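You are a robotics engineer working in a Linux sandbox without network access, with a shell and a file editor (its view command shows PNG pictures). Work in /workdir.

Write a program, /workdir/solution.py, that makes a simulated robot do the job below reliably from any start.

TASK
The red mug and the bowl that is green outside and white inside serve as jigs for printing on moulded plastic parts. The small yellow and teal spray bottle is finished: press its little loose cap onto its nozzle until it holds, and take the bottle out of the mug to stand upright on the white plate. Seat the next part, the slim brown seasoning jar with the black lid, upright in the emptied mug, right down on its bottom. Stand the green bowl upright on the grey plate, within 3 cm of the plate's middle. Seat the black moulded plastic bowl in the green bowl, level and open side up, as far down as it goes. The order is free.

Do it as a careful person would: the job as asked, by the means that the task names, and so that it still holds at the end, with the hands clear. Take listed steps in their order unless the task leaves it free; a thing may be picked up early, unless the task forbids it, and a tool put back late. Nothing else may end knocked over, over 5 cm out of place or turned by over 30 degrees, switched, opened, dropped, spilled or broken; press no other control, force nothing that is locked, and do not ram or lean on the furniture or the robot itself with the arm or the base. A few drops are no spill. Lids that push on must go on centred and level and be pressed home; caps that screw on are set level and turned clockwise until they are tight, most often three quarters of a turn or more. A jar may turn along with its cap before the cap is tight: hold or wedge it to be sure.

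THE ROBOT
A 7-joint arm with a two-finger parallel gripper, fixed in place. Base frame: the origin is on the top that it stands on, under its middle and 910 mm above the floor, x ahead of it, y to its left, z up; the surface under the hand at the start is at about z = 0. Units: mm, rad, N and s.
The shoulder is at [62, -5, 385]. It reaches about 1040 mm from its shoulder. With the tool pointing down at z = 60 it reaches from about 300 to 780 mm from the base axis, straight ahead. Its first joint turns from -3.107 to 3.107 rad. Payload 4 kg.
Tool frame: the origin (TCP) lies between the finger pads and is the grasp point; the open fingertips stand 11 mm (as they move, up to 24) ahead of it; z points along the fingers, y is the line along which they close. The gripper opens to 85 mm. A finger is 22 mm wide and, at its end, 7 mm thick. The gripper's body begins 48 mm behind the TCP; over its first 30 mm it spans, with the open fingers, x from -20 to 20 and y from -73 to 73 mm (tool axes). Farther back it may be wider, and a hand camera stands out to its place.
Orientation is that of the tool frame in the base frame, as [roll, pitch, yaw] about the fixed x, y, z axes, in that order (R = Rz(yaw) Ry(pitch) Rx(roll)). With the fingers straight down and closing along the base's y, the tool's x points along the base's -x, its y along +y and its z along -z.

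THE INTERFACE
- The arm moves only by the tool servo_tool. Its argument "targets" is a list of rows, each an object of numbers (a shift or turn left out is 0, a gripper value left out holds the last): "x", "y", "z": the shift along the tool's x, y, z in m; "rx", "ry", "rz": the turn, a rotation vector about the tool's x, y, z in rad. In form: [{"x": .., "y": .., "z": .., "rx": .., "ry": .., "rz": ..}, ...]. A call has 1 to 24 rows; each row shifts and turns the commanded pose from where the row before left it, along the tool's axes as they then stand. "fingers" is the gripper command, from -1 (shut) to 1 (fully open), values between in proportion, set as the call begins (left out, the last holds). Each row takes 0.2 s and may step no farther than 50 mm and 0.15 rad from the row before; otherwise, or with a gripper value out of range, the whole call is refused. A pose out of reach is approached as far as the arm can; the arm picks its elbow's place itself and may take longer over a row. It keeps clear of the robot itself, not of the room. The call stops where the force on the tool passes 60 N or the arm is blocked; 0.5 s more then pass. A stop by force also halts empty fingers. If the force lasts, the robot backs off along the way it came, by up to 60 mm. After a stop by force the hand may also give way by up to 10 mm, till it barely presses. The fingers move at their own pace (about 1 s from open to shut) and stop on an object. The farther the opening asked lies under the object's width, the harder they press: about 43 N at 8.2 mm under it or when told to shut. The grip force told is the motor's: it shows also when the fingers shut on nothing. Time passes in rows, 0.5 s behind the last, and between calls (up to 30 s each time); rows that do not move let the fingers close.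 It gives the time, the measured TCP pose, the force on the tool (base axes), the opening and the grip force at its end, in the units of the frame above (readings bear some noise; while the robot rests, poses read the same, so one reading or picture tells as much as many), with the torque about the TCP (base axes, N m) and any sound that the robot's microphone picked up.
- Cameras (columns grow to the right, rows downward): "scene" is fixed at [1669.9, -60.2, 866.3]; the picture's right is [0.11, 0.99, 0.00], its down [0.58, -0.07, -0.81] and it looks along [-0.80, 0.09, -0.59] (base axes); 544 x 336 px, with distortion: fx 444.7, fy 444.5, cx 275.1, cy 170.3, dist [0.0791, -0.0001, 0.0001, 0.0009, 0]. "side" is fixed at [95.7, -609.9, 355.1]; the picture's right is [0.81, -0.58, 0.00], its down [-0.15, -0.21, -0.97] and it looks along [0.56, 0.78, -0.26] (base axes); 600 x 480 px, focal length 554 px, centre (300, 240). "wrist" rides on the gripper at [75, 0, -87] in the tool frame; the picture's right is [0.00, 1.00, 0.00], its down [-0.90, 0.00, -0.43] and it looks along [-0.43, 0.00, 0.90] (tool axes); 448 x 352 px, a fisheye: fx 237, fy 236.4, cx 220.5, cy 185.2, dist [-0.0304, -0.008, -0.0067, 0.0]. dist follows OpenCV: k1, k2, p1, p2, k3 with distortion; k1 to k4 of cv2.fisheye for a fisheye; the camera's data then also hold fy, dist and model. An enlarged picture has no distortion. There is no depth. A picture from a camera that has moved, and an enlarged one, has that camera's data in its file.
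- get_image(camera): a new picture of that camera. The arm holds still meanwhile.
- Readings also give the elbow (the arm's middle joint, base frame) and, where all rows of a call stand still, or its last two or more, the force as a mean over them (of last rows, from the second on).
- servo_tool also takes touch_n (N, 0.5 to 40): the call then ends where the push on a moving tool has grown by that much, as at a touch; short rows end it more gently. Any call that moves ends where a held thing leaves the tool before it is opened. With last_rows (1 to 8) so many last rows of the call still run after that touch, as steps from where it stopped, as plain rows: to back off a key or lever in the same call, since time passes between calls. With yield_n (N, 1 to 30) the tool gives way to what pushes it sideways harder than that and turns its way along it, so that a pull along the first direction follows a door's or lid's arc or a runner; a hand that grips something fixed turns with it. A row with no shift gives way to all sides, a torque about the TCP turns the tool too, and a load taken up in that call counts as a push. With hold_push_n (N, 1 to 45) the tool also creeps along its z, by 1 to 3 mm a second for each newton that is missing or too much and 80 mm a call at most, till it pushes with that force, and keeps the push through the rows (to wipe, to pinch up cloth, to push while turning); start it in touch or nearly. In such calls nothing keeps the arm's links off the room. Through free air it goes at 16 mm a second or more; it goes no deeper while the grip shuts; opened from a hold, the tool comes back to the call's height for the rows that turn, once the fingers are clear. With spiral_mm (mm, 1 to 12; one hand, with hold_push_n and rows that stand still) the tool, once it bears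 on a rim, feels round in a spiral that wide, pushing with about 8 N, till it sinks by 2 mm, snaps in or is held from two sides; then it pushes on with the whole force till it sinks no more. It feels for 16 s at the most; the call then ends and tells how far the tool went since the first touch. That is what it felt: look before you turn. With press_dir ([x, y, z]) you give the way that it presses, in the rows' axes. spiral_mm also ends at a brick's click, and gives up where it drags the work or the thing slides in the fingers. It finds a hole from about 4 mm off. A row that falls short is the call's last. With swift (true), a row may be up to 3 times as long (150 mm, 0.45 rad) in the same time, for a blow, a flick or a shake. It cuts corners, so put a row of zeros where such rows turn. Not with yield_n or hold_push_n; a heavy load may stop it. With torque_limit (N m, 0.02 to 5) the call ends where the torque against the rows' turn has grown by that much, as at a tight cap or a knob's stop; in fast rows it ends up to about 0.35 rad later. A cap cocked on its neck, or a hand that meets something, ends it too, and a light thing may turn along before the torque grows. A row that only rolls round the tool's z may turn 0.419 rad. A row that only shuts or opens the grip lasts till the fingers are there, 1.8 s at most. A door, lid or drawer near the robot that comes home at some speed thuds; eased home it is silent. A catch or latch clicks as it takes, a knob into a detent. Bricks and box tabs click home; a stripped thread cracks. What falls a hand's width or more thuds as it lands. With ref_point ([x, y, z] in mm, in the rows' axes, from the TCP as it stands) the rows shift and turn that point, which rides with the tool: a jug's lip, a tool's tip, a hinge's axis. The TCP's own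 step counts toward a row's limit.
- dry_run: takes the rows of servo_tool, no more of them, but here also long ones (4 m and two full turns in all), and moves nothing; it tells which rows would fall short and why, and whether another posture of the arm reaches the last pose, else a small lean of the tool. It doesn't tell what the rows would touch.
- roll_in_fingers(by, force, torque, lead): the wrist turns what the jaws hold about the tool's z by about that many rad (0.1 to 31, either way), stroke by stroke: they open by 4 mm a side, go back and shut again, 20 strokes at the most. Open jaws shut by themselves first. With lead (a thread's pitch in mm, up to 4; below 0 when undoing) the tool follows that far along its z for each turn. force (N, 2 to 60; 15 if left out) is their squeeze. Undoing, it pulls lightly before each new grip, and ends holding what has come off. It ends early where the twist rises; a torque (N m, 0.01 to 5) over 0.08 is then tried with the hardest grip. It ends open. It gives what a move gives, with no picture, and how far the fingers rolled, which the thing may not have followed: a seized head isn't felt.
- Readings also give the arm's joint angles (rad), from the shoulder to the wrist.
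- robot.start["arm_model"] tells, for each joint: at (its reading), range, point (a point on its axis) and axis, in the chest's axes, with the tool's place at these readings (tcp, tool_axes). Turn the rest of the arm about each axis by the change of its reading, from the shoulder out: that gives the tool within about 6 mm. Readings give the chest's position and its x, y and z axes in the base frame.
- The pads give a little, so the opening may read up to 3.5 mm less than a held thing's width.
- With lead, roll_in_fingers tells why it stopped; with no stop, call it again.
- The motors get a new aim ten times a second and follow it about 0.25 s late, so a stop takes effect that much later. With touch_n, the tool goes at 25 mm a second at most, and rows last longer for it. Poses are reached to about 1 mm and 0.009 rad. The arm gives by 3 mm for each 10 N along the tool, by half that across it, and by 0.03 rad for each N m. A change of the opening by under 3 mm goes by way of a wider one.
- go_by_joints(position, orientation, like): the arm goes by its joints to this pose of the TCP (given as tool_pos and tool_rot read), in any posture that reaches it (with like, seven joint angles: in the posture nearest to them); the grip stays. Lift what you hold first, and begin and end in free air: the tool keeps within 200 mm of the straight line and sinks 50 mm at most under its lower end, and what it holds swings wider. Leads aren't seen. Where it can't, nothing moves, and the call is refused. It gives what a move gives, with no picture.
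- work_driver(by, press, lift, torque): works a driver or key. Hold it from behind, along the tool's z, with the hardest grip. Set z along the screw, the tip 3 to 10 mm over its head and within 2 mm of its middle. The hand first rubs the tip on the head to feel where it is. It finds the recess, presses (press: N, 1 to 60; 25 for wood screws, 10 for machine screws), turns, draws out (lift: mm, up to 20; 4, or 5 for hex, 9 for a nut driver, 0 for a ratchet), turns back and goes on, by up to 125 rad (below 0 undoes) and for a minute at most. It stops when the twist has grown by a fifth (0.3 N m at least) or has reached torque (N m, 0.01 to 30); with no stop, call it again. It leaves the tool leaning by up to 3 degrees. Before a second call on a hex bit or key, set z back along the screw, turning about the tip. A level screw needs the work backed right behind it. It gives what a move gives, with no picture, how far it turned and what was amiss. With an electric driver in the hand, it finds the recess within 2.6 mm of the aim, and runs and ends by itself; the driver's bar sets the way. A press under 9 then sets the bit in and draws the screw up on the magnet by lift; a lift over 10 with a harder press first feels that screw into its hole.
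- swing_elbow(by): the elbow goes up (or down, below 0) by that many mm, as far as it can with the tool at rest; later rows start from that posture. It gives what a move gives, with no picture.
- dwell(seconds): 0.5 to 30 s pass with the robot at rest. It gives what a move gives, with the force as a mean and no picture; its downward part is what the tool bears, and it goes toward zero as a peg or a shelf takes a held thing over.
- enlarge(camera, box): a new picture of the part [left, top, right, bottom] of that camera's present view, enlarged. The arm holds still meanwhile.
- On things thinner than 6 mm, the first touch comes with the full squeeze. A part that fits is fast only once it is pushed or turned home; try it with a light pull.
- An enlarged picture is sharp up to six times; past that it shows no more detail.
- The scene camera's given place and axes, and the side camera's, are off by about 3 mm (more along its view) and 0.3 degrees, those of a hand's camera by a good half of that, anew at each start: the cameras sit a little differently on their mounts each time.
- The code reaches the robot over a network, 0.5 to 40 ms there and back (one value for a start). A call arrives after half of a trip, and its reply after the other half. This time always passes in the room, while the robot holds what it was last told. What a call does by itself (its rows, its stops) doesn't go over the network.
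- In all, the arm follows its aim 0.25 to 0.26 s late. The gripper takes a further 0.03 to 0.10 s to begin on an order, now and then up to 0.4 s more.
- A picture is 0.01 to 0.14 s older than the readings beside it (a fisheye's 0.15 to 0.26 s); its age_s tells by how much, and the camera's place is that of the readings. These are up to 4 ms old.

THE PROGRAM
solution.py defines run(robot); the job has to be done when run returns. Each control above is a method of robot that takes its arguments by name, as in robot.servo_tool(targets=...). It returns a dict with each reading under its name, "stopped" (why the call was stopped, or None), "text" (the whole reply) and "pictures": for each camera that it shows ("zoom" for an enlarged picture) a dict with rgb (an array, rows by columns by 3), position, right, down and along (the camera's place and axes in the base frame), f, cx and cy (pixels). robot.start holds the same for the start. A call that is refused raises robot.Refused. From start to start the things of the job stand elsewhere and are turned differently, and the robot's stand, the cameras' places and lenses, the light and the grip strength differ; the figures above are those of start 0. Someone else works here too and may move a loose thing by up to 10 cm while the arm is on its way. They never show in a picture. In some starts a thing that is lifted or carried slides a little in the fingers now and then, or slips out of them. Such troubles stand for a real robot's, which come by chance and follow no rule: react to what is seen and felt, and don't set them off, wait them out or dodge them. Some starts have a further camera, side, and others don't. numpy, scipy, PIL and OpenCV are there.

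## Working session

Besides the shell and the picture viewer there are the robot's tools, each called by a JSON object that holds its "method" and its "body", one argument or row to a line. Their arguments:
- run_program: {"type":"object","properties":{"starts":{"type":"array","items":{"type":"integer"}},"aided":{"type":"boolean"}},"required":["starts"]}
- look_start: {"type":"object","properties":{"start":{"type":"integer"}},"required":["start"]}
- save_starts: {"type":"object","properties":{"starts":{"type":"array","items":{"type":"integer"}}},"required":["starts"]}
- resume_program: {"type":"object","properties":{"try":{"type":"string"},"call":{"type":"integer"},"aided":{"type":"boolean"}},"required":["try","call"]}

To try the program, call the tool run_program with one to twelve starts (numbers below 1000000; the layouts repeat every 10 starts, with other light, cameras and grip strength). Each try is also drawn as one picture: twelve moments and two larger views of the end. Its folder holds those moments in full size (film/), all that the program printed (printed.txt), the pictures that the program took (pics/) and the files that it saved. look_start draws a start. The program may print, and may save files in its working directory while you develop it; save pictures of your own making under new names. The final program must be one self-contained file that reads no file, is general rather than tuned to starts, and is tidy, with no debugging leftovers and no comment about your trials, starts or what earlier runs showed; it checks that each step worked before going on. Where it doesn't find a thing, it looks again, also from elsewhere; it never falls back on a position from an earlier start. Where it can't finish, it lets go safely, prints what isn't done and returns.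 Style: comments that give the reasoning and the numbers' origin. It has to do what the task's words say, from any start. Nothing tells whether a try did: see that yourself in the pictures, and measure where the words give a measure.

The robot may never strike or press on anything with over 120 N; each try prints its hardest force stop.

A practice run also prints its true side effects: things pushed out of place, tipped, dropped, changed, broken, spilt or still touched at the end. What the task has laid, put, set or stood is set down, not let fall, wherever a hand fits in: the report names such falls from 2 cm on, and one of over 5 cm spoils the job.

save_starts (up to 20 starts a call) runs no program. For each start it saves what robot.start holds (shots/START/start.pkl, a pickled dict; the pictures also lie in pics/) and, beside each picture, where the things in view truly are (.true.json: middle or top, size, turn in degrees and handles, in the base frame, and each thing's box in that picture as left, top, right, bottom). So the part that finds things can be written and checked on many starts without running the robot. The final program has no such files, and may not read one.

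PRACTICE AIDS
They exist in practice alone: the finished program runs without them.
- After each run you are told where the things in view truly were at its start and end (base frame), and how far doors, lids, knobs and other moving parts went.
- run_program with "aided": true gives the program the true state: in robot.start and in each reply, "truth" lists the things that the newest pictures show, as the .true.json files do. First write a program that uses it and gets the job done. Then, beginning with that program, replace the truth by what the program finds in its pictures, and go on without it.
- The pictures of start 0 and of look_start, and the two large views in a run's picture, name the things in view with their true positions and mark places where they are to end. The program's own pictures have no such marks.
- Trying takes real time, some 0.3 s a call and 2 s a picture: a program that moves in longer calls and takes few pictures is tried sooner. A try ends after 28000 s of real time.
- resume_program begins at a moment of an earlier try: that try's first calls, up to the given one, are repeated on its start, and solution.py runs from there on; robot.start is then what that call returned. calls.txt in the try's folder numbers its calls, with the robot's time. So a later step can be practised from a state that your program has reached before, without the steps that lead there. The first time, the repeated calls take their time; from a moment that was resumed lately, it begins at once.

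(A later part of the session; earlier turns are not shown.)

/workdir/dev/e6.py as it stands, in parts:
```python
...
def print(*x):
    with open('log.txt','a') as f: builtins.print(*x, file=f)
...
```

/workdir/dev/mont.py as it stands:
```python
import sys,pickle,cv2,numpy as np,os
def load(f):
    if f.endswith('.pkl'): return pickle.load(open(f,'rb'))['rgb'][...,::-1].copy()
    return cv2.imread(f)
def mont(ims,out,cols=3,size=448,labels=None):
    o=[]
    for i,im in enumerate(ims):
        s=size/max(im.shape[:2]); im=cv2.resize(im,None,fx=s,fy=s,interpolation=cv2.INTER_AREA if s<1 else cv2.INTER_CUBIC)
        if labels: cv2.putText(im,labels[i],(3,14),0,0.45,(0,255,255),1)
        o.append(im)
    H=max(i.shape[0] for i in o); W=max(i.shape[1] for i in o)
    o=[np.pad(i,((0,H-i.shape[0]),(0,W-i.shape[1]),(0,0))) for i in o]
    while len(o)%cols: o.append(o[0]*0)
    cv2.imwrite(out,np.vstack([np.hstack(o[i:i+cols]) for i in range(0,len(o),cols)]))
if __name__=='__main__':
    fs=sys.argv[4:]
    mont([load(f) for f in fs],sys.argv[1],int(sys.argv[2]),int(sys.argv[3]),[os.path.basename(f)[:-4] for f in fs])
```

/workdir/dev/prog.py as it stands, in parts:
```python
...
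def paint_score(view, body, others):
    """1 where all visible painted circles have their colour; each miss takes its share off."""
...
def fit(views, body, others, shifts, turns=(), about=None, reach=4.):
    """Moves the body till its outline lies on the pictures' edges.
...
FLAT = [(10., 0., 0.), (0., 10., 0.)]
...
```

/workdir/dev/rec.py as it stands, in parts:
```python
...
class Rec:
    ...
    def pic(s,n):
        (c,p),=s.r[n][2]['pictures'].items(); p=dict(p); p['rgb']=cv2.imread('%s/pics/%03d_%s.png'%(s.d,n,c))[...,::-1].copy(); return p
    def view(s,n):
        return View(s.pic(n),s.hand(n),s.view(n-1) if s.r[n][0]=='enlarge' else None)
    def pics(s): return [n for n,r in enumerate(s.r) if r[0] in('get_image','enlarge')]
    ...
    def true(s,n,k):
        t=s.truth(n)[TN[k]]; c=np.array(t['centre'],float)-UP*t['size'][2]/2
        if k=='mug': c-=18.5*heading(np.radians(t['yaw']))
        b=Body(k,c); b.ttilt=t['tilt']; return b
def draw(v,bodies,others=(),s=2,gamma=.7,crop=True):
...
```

View /tmp/m.png

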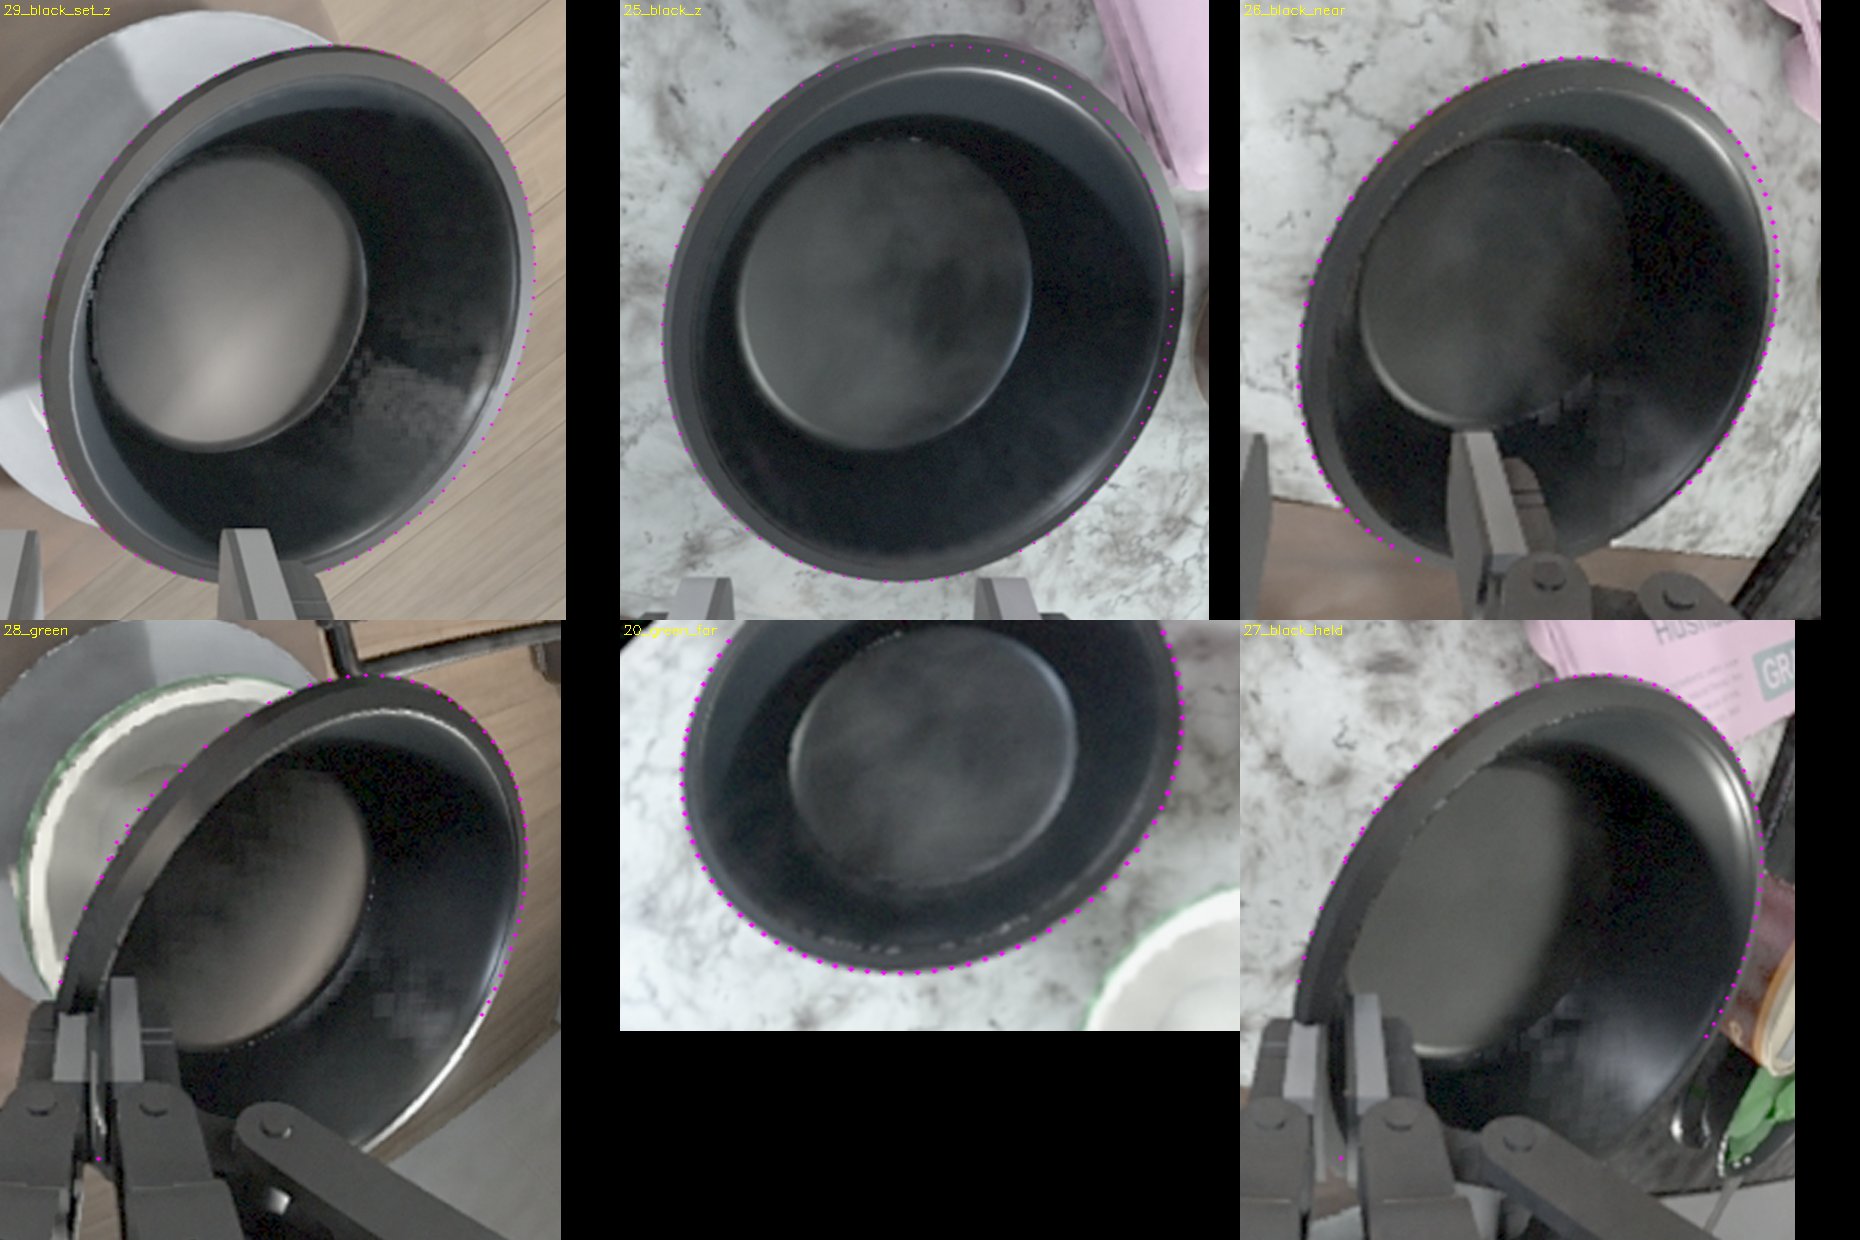

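```bash
cd /workdir/dev && ls ../runs/010_start53/pics | tr '\n' ' ' | cut -c1-600; sed -i "s|p\['rgb'\]=cv2.imread('%s/pics/%03d_%s.png'%(s.d,n,c))|p['rgb']=cv2.imread(glob.glob('%s/pics/%03d_*.png'%(s.d,n))[0])|" rec.py; python3 - <<'E'
from rec import *
ims=[];lab=[]
for run,n in (('010_start53',20),('010_start53',24),('010_start53',28),('010_start50',28),('010_start52',26),('010_start52',27),('010_start51',35),('010_start56',27)):
    r=Rec(run); v=r.view(n); b=r.true(n,'cap'); b=fit([v],b,[],FLAT); ims.append(draw(v,[b],s=4 if not v.enlarged else 2)); lab.append('%s %d %.2f paint %.2f'%(run[-2:],n,b.score,paint_score(v,b,[])))
mont(ims,'/tmp/m.png',4,450,lab)
E
```

```text
000_scene.json 000_scene.png 000_side.json 000_side.png 000_wrist.json 000_wrist.png 005_wrist.json 005_wrist.png 009_wrist.json 009_wrist.png 013_wrist.json 013_wrist.png 017_wrist.json 017_wrist.png 020_wrist.json 020_wrist.png 025_wrist.json 025_wrist.png 028_wrist.json 028_wrist.png 029_zoom.json 029_zoom.png 034_wrist.json 034_wrist.png 041_wrist.json 041_wrist.png 045_wrist.json 045_wrist.png 046_zoom.json 046_zoom.png 051_wrist.json 051_wrist.png 058_wrist.json 058_wrist.png 061_wrist.json 061_wrist.png 062_zoom.json 062_zoom.png 067_wrist.json 067_wrist.png 074_wrist.json 074_wrist.pngTraceback (most recent call last):
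  File "<stdin>", line 4, in <module>
  File "/workdir/dev/rec.py", line 15, in view
    return View(s.pic(n),s.hand(n),s.view(n-1) if s.r[n][0]=='enlarge' else None)
                ~~~~~^^^
  File "/workdir/dev/rec.py", line 13, in pic
    (c,p),=s.r[n][2]['pictures'].items(); p=dict(p); p['rgb']=cv2.imread(glob.glob('%s/pics/%03d_*.png'%(s.d,n))[0])[...,::-1].copy(); return p
                                                                         ~~~~~~~~~~~~~~~~~~~~~~~~~~~~~~~~~~~~~~~^^^
IndexError: list index out of range
```

```bash
cd /workdir/dev && python3 - <<'E'
s=open('rec.py').read()
s=s.replace("glob.glob('%s/pics/%03d_*.png'%(s.d,n))[0]","sorted(f for f in glob.glob(s.d+'/pics/*.png') if '/000_' not in f)[s.pics().index(n)]")
open('rec.py','w').write(s)
E
python3 - <<'E'
from rec import *
ims=[];lab=[]
for run,n in (('010_start53',20),('010_start53',24),('010_start53',28),('010_start50',28),('010_start52',26),('010_start52',27),('010_start51',35),('010_start56',27)):
    r=Rec(run); assert len(r.pics())==len([f for f in glob.glob(r.d+'/pics/*.png') if '/000_' not in f])
    v=r.view(n); b=r.true(n,'cap'); b=fit([v],b,[],FLAT); ims.append(draw(v,[b],s=4 if not v.enlarged else 2)); lab.append('%s %d %.2f paint %.2f'%(run[-2:],n,b.score,paint_score(v,b,[])))
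mont(ims,'/tmp/m.png',4,450,lab)
E
```

```text
Traceback (most recent call last):
  File "<stdin>", line 5, in <module>
  File "/workdir/dev/rec.py", line 15, in view
    return View(s.pic(n),s.hand(n),s.view(n-1) if s.r[n][0]=='enlarge' else None)
                ~~~~~^^^
  File "/workdir/dev/rec.py", line 13, in pic
    (c,p),=s.r[n][2]['pictures'].items(); p=dict(p); p['rgb']=cv2.imread(sorted(f for f in glob.glob(s.d+'/pics/*.png') if '/000_' not in f)[s.pics().index(n)])[...,::-1].copy(); return p
    ^^^^^^
ValueError: not enough values to unpack (expected 1, got 0)
```

View /tmp/m.png

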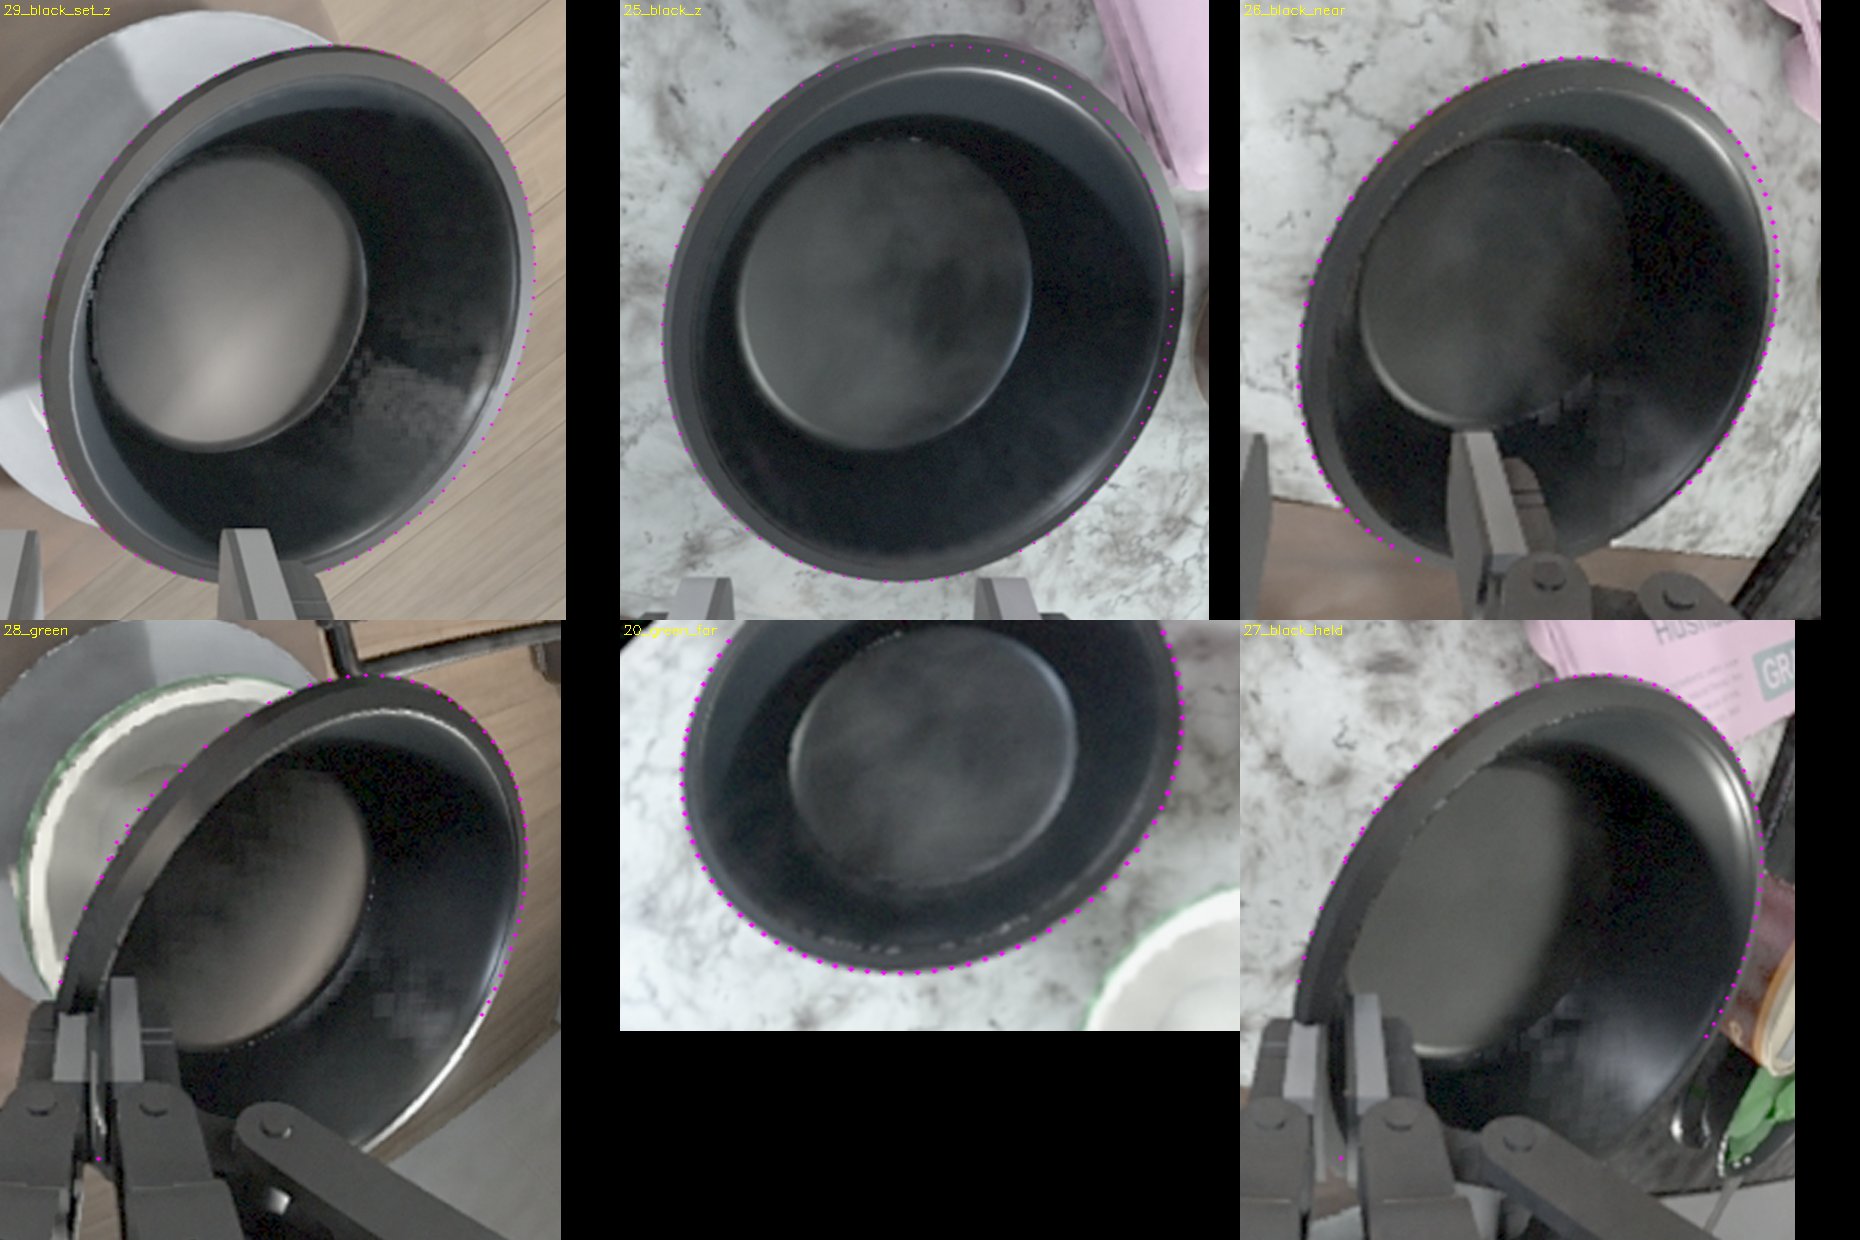

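```bash
cd /workdir/dev && rm /tmp/m.png; python3 - <<'E'
from rec import *
ims=[];lab=[]
for run,n in (('010_start53',20),('010_start53',24),('010_start53',28),('010_start50',28),('010_start52',26),('010_start52',27),('010_start51',35),('010_start56',27)):
    r=Rec(run); n=max(i for i in r.pics() if i<=n)
    v=r.view(n); b=r.true(n,'cap'); b=fit([v],b,[],FLAT); ims.append(draw(v,[b],s=4 if not v.enlarged else 2)); lab.append('%s %d %.2f paint %.2f'%(run[-2:],n,b.score,paint_score(v,b,[])))
mont(ims,'/tmp/m.png',4,400,lab); print(lab)
E
```

```text
['53 20 0.45 paint 0.56', '53 24 0.92 paint 1.00', '53 28 0.24 paint 0.30', '50 28 0.27 paint 0.39', '52 26 0.48 paint 0.72', '52 27 0.40 paint 0.61', '51 35 0.83 paint 1.00', '56 26 0.87 paint 1.00']
```

View /tmp/m.png

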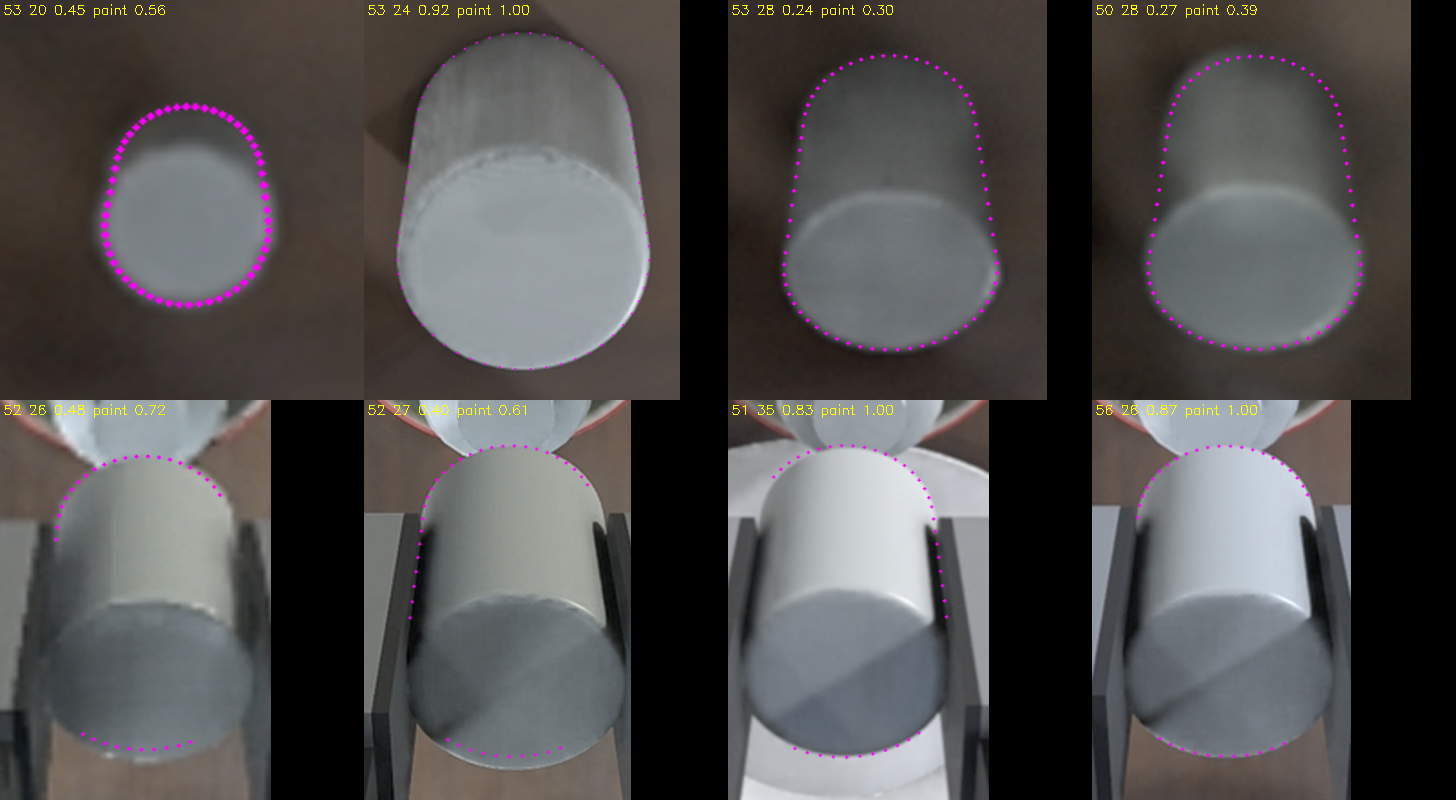

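```bash
cd /workdir; for s in 50 56 51; do echo == $s; grep -v "MOVED [^mcsb]\|MOVED spin" runs/010_start$s/log.txt | sed -n "/transfer 'jar'/,\$p" | grep -v "plan_grip\|recognise '[wgbc]" | grep -v "servo [0-9]*  " | cut -c1-175 | sed -n 2,26p; done
```

```text
== 50
166   pick 'jar' 'mug'
166     approach 'jar'
169       . servo 1 {'fingers': 1.0} [584.5  87.9 214.4] F [-0.7, 0.3, -1.5] T [-0.04, -0.02, 0.03] w 85.0  
171       recognise 'mug' -> <mug [681.1 -69.3   0. ] tilt 0.0 sc 0.93 ERR [ 2.5 -0.8 -0.5] ttilt 0>
171       recognise 'jar' -> <jar [582.3  88.4   0. ] tilt 0.0 sc 0.59 ERR [0.3 0.4 0. ] ttilt 0>
175       recognise 'jar' -> <jar [581.2  87.6   0. ] tilt 0.0 sc 0.61 ERR [-0.8 -0.4  0. ] ttilt 0>
177       . servo 13 {'touch_n': 6} [581.3  87.5 116.1] F [-0.1, 0.0, 1.1] T [0.01, -0.01, 0.02] w 85.0  
179       recognise 'jar' -> <jar [577.7  89.6   0. ] tilt 0.0 sc 0.52 ERR [-4.3  1.6  0. ] ttilt 0>
180     approach -> True
181     . servo 1 {'fingers': -1.0} [581.3  87.6 117.5] F [-0.1, -0.9, 0.1] T [-0.02, -0.02, -0.03] w 55.9  
181   bring_over 'mug' np.float64(18.0)
186     measure_held -> <jar [615.3 -53.6 144.6] tilt 2.2 sc 0.00 ERR [ 0.8  1.5 11.6] ttilt 0> inhand [ -0.7  -2.4 106.2] axis [1.8 1.2]
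186     recognise 'mug' -> <mug [681.3 -67.6   0. ] tilt 0.0 sc 0.91 ERR [ 2.6  0.9 -0.5] ttilt 0>
189     measure_held -> <jar [679.3 -68.5 109.3] tilt 1.8 sc 0.00 ERR [1.3 0.8 8.2] ttilt 2> inhand [ -1.7  -2.8 108.8] axis [3.4 1.7]
189     recognise 'mug' -> <mug [681.5 -68.1   0. ] tilt 0.0 sc 0.89 ERR [ 2.8  0.4 -0.5] ttilt 0>
189   set_down array([681.3, -67.6,   7. ]) np.float64(98.3)
193     . servo 18 {'touch_n': 4} [676.  -66.7 125.7] F [0.4, 0.0, -0.7] T [-0.02, 0.01, 0.03] w 55.9  
194     . servo 17 {'touch_n': 4} [676.9 -67.6 125.7] F [0.3, 0.0, 0.9] T [0.06, 0.04, 0.01] w 55.9 stopped in row 4: the force on the tool changed by as much a 
195   set_down -> False
195   bring_over 'mug' np.float64(18.0)
200     measure_held -> <jar [615.4 -56.9 143. ] tilt 1.3 sc 0.00 ERR [ 3.1  0.4 18.9] ttilt 3> inhand [ 1.3 -1.2 98.2] axis [2.9 0.5]
200     recognise 'mug' -> <mug [681.6 -68.    0. ] tilt 0.0 sc 0.89 ERR [ 2.9  0.5 -0.5] ttilt 0>
203     measure_held -> <jar [683.2 -66.9 105.8] tilt 1.1 sc 0.00 ERR [ 4.9  0.2 11.7] ttilt 3> inhand [  3.2  -1.1 105.8] axis [2.1 0.4]
203     recognise 'mug' -> <mug [681.7 -67.5   0. ] tilt 0.0 sc 0.91 ERR [ 3.   1.  -0.5] ttilt 0>
203   set_down array([681.6, -68. ,   7. ]) np.float64(98.3)
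== 56
160   pick 'jar' 'mug'
160     approach 'jar'
163       . servo 1 {'fingers': 1.0} [541.3 262.3 212.6] F [-0.7, 0.7, -0.3] T [-0.02, -0.01, 0.05] w 85.2  
165       recognise 'jar' -> <jar [542.4 265.7   0. ] tilt 0.0 sc 0.70 ERR [ 0.4 -0.3  0. ] ttilt 0>
169       recognise 'jar' -> <jar [541.6 265.1   0. ] tilt 0.0 sc 0.74 ERR [-0.4 -0.9  0. ] ttilt 0>
171       . servo 13 {'touch_n': 6} [542.6 265.7 117.2] F [0.2, -0.8, 0.9] T [0.03, -0.01, -0.01] w 85.2  
173       recognise 'jar' -> <jar [542.3 265.4   0. ] tilt 0.0 sc 0.76 ERR [ 0.3 -0.6  0. ] ttilt 0>
177     approach -> True
178     . servo 1 {'fingers': -1.0} [540.9 265.  117.7] F [-0.4, 0.0, 0.1] T [-0.04, -0.01, -0.01] w 55.9  
178   bring_over 'mug' np.float64(18.0)
183     measure_held -> <jar [660.7 -19.  144.4] tilt 2.4 sc 0.00 ERR [ 1.1 -0.2 13.3] ttilt 0> inhand [ -0.   -1.3 104.6] axis [2.  1.2]
183     recognise 'mug' -> <mug [730.9 -20.3   0. ] tilt 0.0 sc 0.93 ERR [ 0.9 -0.8 -0.5] ttilt 0>
186     measure_held -> <jar [733.3 -20.4 123.5] tilt 1.0 sc 0.00 ERR [ 1.2 -0.3 23.4] ttilt 2> inhand [ 2.   0.4 94.3] axis [0.9 0.6]
186     recognise 'mug' -> <mug [731.4 -20.2   0. ] tilt 0.0 sc 0.93 ERR [ 1.4 -0.7 -0.5] ttilt 0>
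186   set_down array([730.9, -20.3,   7. ]) np.float64(98.3)
190     . servo 18 {'touch_n': 4} [725.7 -18.2 124.7] F [-0.3, 0.0, 0.2] T [0.02, 0.08, 0.0] w 55.9 stopped in row 17: the force on the tool changed by as much  
191   set_down -> False
191   bring_over 'mug' np.float64(18.0)
196     measure_held -> <jar [662.3 -21.3 136. ] tilt 0.2 sc 0.00 ERR [ 2.1 -0.3 27. ] ttilt 1> inhand [ 2.5  0.2 91.2] axis [0.6 0.5]
196     recognise 'mug' -> <mug [730.8 -19.8   0. ] tilt 0.0 sc 0.93 ERR [ 0.1 -1.3 -0.5] ttilt 0>
199     measure_held -> <jar [731.6 -17.9 114.2] tilt 0.3 sc 0.00 ERR [ 1.9  0.1 27.1] ttilt 1> inhand [ 2.  -0.3 90.5] axis [0.9 0.8]
199     recognise 'mug' -> <mug [730.  -20.4   0. ] tilt 0.0 sc 0.91 ERR [-0.7 -1.9 -0.5] ttilt 0>
199   set_down array([730.8, -19.8,   7. ]) np.float64(98.3)
207     . servo 18 {'touch_n': 4} [728.6 -18.2 124.9] F [0.2, 0.5, 0.5] T [0.04, -0.02, 0.0] w 55.9 stopped in row 17: the force on the tool changed by as much  
208   set_down -> False
== 51
151   pick 'jar' 'mug'
151     approach 'jar'
154       . servo 1 {'fingers': 1.0} [528.  201.4 215.7] F [-0.7, -0.8, -0.3] T [0.0, 0.01, -0.02] w 84.9  
156       recognise 'mug' -> <mug [671.5 -13.2   0. ] tilt 0.0 sc 0.86 ERR [-1.9 -0.7 -0.5] ttilt 0>
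156       recognise 'jar' -> <jar [526.4 200.9   0. ] tilt 0.0 sc 0.66 ERR [-1.6  0.9  0. ] ttilt 0>
160       recognise 'jar' -> <jar [526.1 200.7   0. ] tilt 0.0 sc 0.72 ERR [-1.9  0.7  0. ] ttilt 0>
162       . servo 12 {'touch_n': 6} [526.1 202.2 116.8] F [0.0, 0.3, 1.0] T [-0.03, -0.01, 0.01] w 84.9  
164       recognise 'jar' -> <jar [526.2 200.7   0. ] tilt 0.0 sc 0.63 ERR [-1.8  0.7  0. ] ttilt 0>
165     approach -> True
166     . servo 1 {'fingers': -1.0} [525.7 200.2 117.4] F [0.5, 0.2, 0.1] T [-0.02, 0.03, -0.01] w 60.6  
167     . servo 1 {'fingers': 0.61} [525.8 200.1 117.4] F [-0.2, 0.4, 1.1] T [0.01, 0.0, 0.02] w 69.0  
168     . servo 1 {'fingers': 1.0} [525.8 200.1 117.4] F [-1.3, 0.4, -1.2] T [-0.01, -0.05, 0.01] w 85.3  
169     approach 'jar'
172       . servo 1 {'fingers': 1.0} [527.2 201.2 216.1] F [-0.4, 0.1, -0.4] T [-0.02, 0.01, -0.01] w 85.3  
174       recognise 'jar' -> <jar [526.2 197.8   0. ] tilt 0.0 sc 0.61 ERR [-1.8 -2.2  0. ] ttilt 0>
178       recognise 'jar' -> <jar [526.6 197.7   0. ] tilt 0.0 sc 0.64 ERR [-1.4 -2.3  0. ] ttilt 0>
180       . servo 13 {'touch_n': 6} [525.9 197.5 116.1] F [0.3, -0.4, 0.5] T [0.01, -0.03, 0.01] w 85.3  
182       recognise 'jar' -> <jar [526.6 198.1   0. ] tilt 0.0 sc 0.55 ERR [-1.4 -1.9  0. ] ttilt 0>
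184     approach -> True
185     . servo 1 {'fingers': -1.0} [527.5 197.9 116.9] F [0.3, 0.7, -0.2] T [0.05, 0.01, 0.02] w 56.9  
185   bring_over 'mug' np.float64(18.0)
190     measure_held -> <jar [613.5 -17.7 132.5] tilt 0.5 sc 0.00 ERR [-0.7  1.8  0.5] ttilt 1> inhand [  2.4  -0.9 115.5] axis [-0.3 -0.4]
190     recognise 'mug' -> <mug [675.4 -15.7   0. ] tilt 0.0 sc 0.69 ERR [ 2.  -3.1 -0.5] ttilt 0>
193     measure_held -> <jar [673.1 -17.8 123.5] tilt 0.7 sc 0.00 ERR [-1.1  2.1 10.5] ttilt 0> inhand [  1.2  -1.2 106.2] axis [ 0.3 -0.2]
193     recognise 'mug' -> <mug [672.4 -11.6   0. ] tilt 0.0 sc 0.91 ERR [-1.   0.9 -0.5] ttilt 0>
```

```bash
cd /workdir; for s in 50 51 56 58; do echo == $s; grep -v "MOVED spin\|MOVED egg" runs/010_start$s/log.txt | sed -n "/transfer 'capped/,/transfer 'jar'/p" | grep "measure_held\|fingers': -1\|touch_n': 4\|MOVED\|False" | cut -c1-175; tail -1 runs/010_start$s/log.txt | grep -o "('black[^)]*)[^)]*)"; done
```

```text
== 50
 89     . servo 1 {'fingers': -1.0} [680.4 -69.3 160.1] F [1.0, 0.0, 0.8] T [0.04, -0.02, 0.01] w 30.5  
 94     measure_held -> <capped bottle [467.3 -72.4  42.4] tilt 0.2 sc 0.00 ERR [1.1 0.5 0.4] ttilt 0> inhand [  1.6  -0.4 152.2] axis [-0.2  0. ]
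 96     . servo 4 {'touch_n': 4} [465.5 -74.6 168.6] F [0.2, 0.1, -2.1] T [0.0, -0.01, 0.01] w 30.5  
 97     . servo 17 {'touch_n': 4} [465.2 -74.3 159.4] F [-0.7, 0.3, -1.9] T [-0.01, -0.06, 0.0] w 30.5 stopped in row 10: the force on the tool changed by as much  
117     . servo 1 {'fingers': -1.0} [777.9 137.9  66. ] F [-0.8, -0.5, 0.7] T [-0.01, 0.0, -0.03] w 10.6  
122     measure_held -> <green bowl [ 755.7 -134.6   56.8] tilt 3.7 sc 0.00 ERR [1.  1.7 2.7] ttilt 4> inhand [ 2.  50.2 83.7] axis [-1.  18.5]
127     measure_held -> <green bowl [841.2 -38.4  38.4] tilt 0.5 sc 0.00 ERR [0.9 1.6 1.4] ttilt 1> inhand [ 2.  50.5 84.5] axis [-1.4 18.3]
129     . servo 3 {'touch_n': 4} [783.8   8.8  80.4] F [0.3, 0.5, -3.2] T [0.17, 0.19, 0.03] w 10.6  
130     . servo 17 {'touch_n': 4} [784.6   9.2  71.6] F [-0.3, -0.2, -2.0] T [0.13, -0.01, -0.02] w 10.6 stopped in row 10: the force on the tool changed by as much  
150     !!! MOVED black plastic bowl [712.0, 257.0, 30.0] [711.0, 261.0, 30.0] 0
150     . servo 1 {'fingers': -1.0} [640.6 231.8  68.4] F [-0.7, -0.4, 0.0] T [0.02, -0.05, -0.04] w 3.8  
154     measure_held -> <black bowl [ 764.7 -133.   112.6] tilt 0.9 sc 0.00 ERR [0.8 0.5 1.1] ttilt 1> inhand [ 5.3 50.2 88.2] axis [ 0.1 18.9]
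158     measure_held -> <black bowl [841.9 -37.3  91.1] tilt 0.8 sc 0.00 ERR [1.3 0.7 2.6] ttilt 1> inhand [ 5.  49.7 87.2] axis [ 0.8 19.4]
160     . servo 8 {'touch_n': 4} [781.5   5.2 109. ] F [0.0, -0.7, -0.2] T [0.02, 0.02, -0.04] w 3.8  
161     . servo 17 {'touch_n': 4} [781.8   5.9  99.2] F [-0.8, -0.6, 0.6] T [-0.07, -0.07, -0.07] w 3.8 stopped in row 10: the force on the tool changed by as much  
('black bowl', (array([843., -40.,  64.]), 29.5, 2)
== 51
 68     . servo 1 {'fingers': -1.0} [676.6 -17.7 159.9] F [0.5, -0.6, 0.0] T [0.03, -0.03, 0.01] w 30.6  
 73     measure_held -> <capped bottle [497.1  -7.4  41.1] tilt 0.4 sc 0.00 ERR [-2.   2.2 -0.9] ttilt 0> inhand [ -0.   -1.  153.7] axis [ 0.1 -0.3]
 76     . servo 4 {'touch_n': 4} [497.6 -10.6 170.2] F [-0.2, 0.2, -1.6] T [0.0, -0.01, -0.02] w 30.6  
 77     . servo 17 {'touch_n': 4} [498.5 -11.  159.2] F [0.6, 0.9, -2.3] T [-0.02, -0.02, 0.02] w 30.6 stopped in row 11: the force on the tool changed by as much  
 97     !!! MOVED cereal bowl [850.0, 200.0, 34.0] [847.0, 198.0, 35.0] 1
 97     . servo 1 {'fingers': -1.0} [773.8 183.5  67.3] F [1.2, 0.1, 2.0] T [-0.01, -0.05, 0.02] w 10.5  
100     !!! MOVED mug [680.0, -38.0, 48.0] [675.0, -31.0, 48.0] 0
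102     measure_held -> <green bowl [750.7 -94.5  51.3] tilt 6.0 sc 0.00 ERR [-0.2 -8.7  2.1] ttilt 4> inhand [-9.  55.7 92.6] axis [ 5.7 14.4]
107     measure_held -> <green bowl [843.6  17.7  30.2] tilt 7.3 sc 0.00 ERR [ 2.6 -4.1 -6.1] ttilt 7> inhand [ -0.6  51.9 100.4] axis [-1.6 16. ]
111     . servo 3 {'touch_n': 4} [780.7  61.4  99.1] F [-0.2, 0.4, -3.1] T [0.14, 0.19, 0.01] w 3.5  
112     . servo 17 {'touch_n': 4} [779.9  62.   81.2] F [-1.2, -0.6, 0.0] T [0.03, -0.05, -0.04] w 3.5 stopped in row 15: the force on the tool changed by as much  
132     . servo 1 {'fingers': -1.0} [636.1 291.3  68.2] F [0.3, 0.6, 0.9] T [0.0, -0.1, 0.03] w 2.9  
136     measure_held -> <black bowl [750.6 -86.8 105.3] tilt 1.3 sc 0.00 ERR [ 0.1 -2.3 -3.2] ttilt 1> inhand [-1.6 50.2 92.6] axis [-1.4 17.9]
141     measure_held -> <black bowl [832.4  16.7  89.1] tilt 1.7 sc 0.00 ERR [-1.7 -1.5 -1.4] ttilt 2> inhand [-2.2 48.8 93.6] axis [-0.6 18.9]
145     . servo 8 {'touch_n': 4} [776.6  65.9 117.2] F [0.6, 1.0, 0.5] T [0.01, 0.04, -0.01] w 2.9  
146     . servo 17 {'touch_n': 4} [777.1  65.6 103. ] F [-1.1, 0.8, 0.2] T [-0.01, 0.0, -0.01] w 2.9 stopped in row 14: the force on the tool changed by as much  
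('black bowl', (array([836.,  15.,  64.]), 29.5, 1)
== 56
 61     . servo 1 {'fingers': -1.0} [733.  -20.5 159.8] F [0.5, 0.0, -0.1] T [-0.03, -0.02, -0.02] w 30.7  
 66     measure_held -> <capped bottle [360.9   9.1  44.8] tilt 0.8 sc 0.00 ERR [-0.3  0.   0.8] ttilt 1> inhand [  0.2  -2.1 152. ] axis [-0.3  1.2]
 73     . servo 4 {'touch_n': 4} [362.9  10.  166.6] F [-0.1, -0.4, -1.7] T [-0.01, 0.02, -0.01] w 30.7  
 74     . servo 17 {'touch_n': 4} [363.4   9.3 159. ] F [0.2, -0.5, -1.8] T [0.02, 0.01, -0.03] w 30.7 stopped in row 7: the force on the tool changed by as much a 
 95     . servo 1 {'fingers': -1.0} [827.3 184.1  67. ] F [-0.5, -0.3, 0.5] T [0.02, 0.03, -0.08] w 10.2  
100     measure_held -> <green bowl [809.2 -92.8  57.9] tilt 3.1 sc 0.00 ERR [-0.8 -1.3  2.8] ttilt 2> inhand [-13.8  52.8  81.3] axis [10.2 17.1]
105     measure_held -> <green bowl [890.5  11.8  36.3] tilt 1.2 sc 0.00 ERR [ 0.3 -0.5  1.3] ttilt 2> inhand [-13.5  53.6  83.2] axis [11.  16.1]
113     . servo 3 {'touch_n': 4} [831.9  56.   81.4] F [0.1, -0.6, -3.2] T [0.13, 0.21, 0.02] w 10.2  
114     . servo 17 {'touch_n': 4} [831.5  55.7  72.8] F [0.3, 0.3, -0.9] T [0.13, 0.09, 0.03] w 10.2 stopped in row 10: the force on the tool changed by as much  
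140     . servo 1 {'fingers': -1.0} [651.1 300.9  68.7] F [0.8, -0.6, 0.8] T [-0.11, -0.03, 0.05] w 2.7  
144     measure_held -> <black bowl [ 827.8 -103.8  113.9] tilt 0.8 sc 0.00 ERR [ 0.7 -1.2  1.4] ttilt 1> inhand [-3.7 50.8 88.4] axis [-0.8 18.8]
148     measure_held -> <black bowl [893.3   8.7  91.3] tilt 0.2 sc 0.00 ERR [ 0.4 -1.2  0.8] ttilt 0> inhand [-4.1 50.9 89. ] axis [-0.6 18.9]
154     . servo 8 {'touch_n': 4} [828.1  52.9 112.8] F [0.6, 0.0, -0.2] T [0.06, 0.02, 0.0] w 2.7  
155     !!! MOVED cereal bowl [891.0, 10.0, 40.0] [893.0, 13.0, 40.0] 0
155     . servo 17 {'touch_n': 4} [829.5  54.5 100.3] F [1.5, -0.3, 1.1] T [-0.03, -0.1, 0.02] w 2.7 stopped in row 12: the force on the tool changed by as much  
('black bowl', (array([893.,  13.,  64.]), 29.5, 1)
== 58
 57     . servo 1 {'fingers': -1.0} [679.4 -20.7 160.4] F [0.5, 0.5, 0.2] T [-0.06, 0.01, -0.04] w 30.8  
 62     measure_held -> <capped bottle [512.4  11.8  45.6] tilt 0.7 sc 0.00 ERR [ 0.3 -0.2  2.6] ttilt 0> inhand [  1.3  -0.7 151. ] axis [-0.2  0.7]
 66     . servo 4 {'touch_n': 4} [509.8  10.  166.8] F [0.4, -0.1, -1.9] T [-0.03, -0.03, -0.01] w 30.8  
 67     . servo 17 {'touch_n': 4} [510.1   9.9 159.8] F [1.0, 0.2, -1.9] T [0.0, -0.02, 0.02] w 30.8 stopped in row 8: the force on the tool changed by as much a 
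 87     . servo 1 {'fingers': -1.0} [778.2 186.7  65.1] F [0.3, 1.2, -1.0] T [0.01, 0.0, 0.08] w 10.4  
 92     measure_held -> <green bowl [756.1 -84.2  59. ] tilt 4.0 sc 0.00 ERR [ 0.2 -0.3  2.9] ttilt 4> inhand [ 2.  51.4 82.9] axis [-1.3 18.5]
 97     measure_held -> <green bowl [839.8   9.9  38.3] tilt 0.7 sc 0.00 ERR [0.1 0.2 3.3] ttilt 2> inhand [ 0.8 51.  82.4] axis [-0.7 18.6]
 99     . servo 3 {'touch_n': 4} [784.9  57.9  77.1] F [-0.3, 0.5, -3.0] T [0.17, 0.13, 0.03] w 10.4  
100     . servo 17 {'touch_n': 4} [784.9  58.3  70.9] F [0.6, 0.6, -1.4] T [0.17, 0.11, -0.01] w 10.4 stopped in row 8: the force on the tool changed by as much a 
121     . servo 1 {'fingers': -1.0} [640.8 280.3  67.9] F [0.4, 0.5, 0.1] T [0.05, -0.05, -0.05] w 4.7  
125     measure_held -> <black bowl [783.1 -98.8 108. ] tilt 2.4 sc 0.00 ERR [ 2.1 -0.  -0.5] ttilt 1> inhand [ 5.1 50.5 90.3] axis [-2.  19.4]
130     measure_held -> <black bowl [843.2   9.5  90.5] tilt 0.5 sc 0.00 ERR [ 1.5 -0.4 -1. ] ttilt 2> inhand [ 4.9 50.4 90.1] axis [-1.6 19.6]
134     . servo 8 {'touch_n': 4} [775.3  46.2 112.5] F [-0.1, -0.5, -0.7] T [0.04, 0.02, 0.0] w 4.7  
135     . servo 17 {'touch_n': 4} [775.3  45.8 100.2] F [0.2, 0.1, -0.3] T [0.04, 0.01, 0.05] w 4.7 stopped in row 12: the force on the tool changed by as much  
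('black bowl', (array([842.,   8.,  64.]), 29.5, 2)
```

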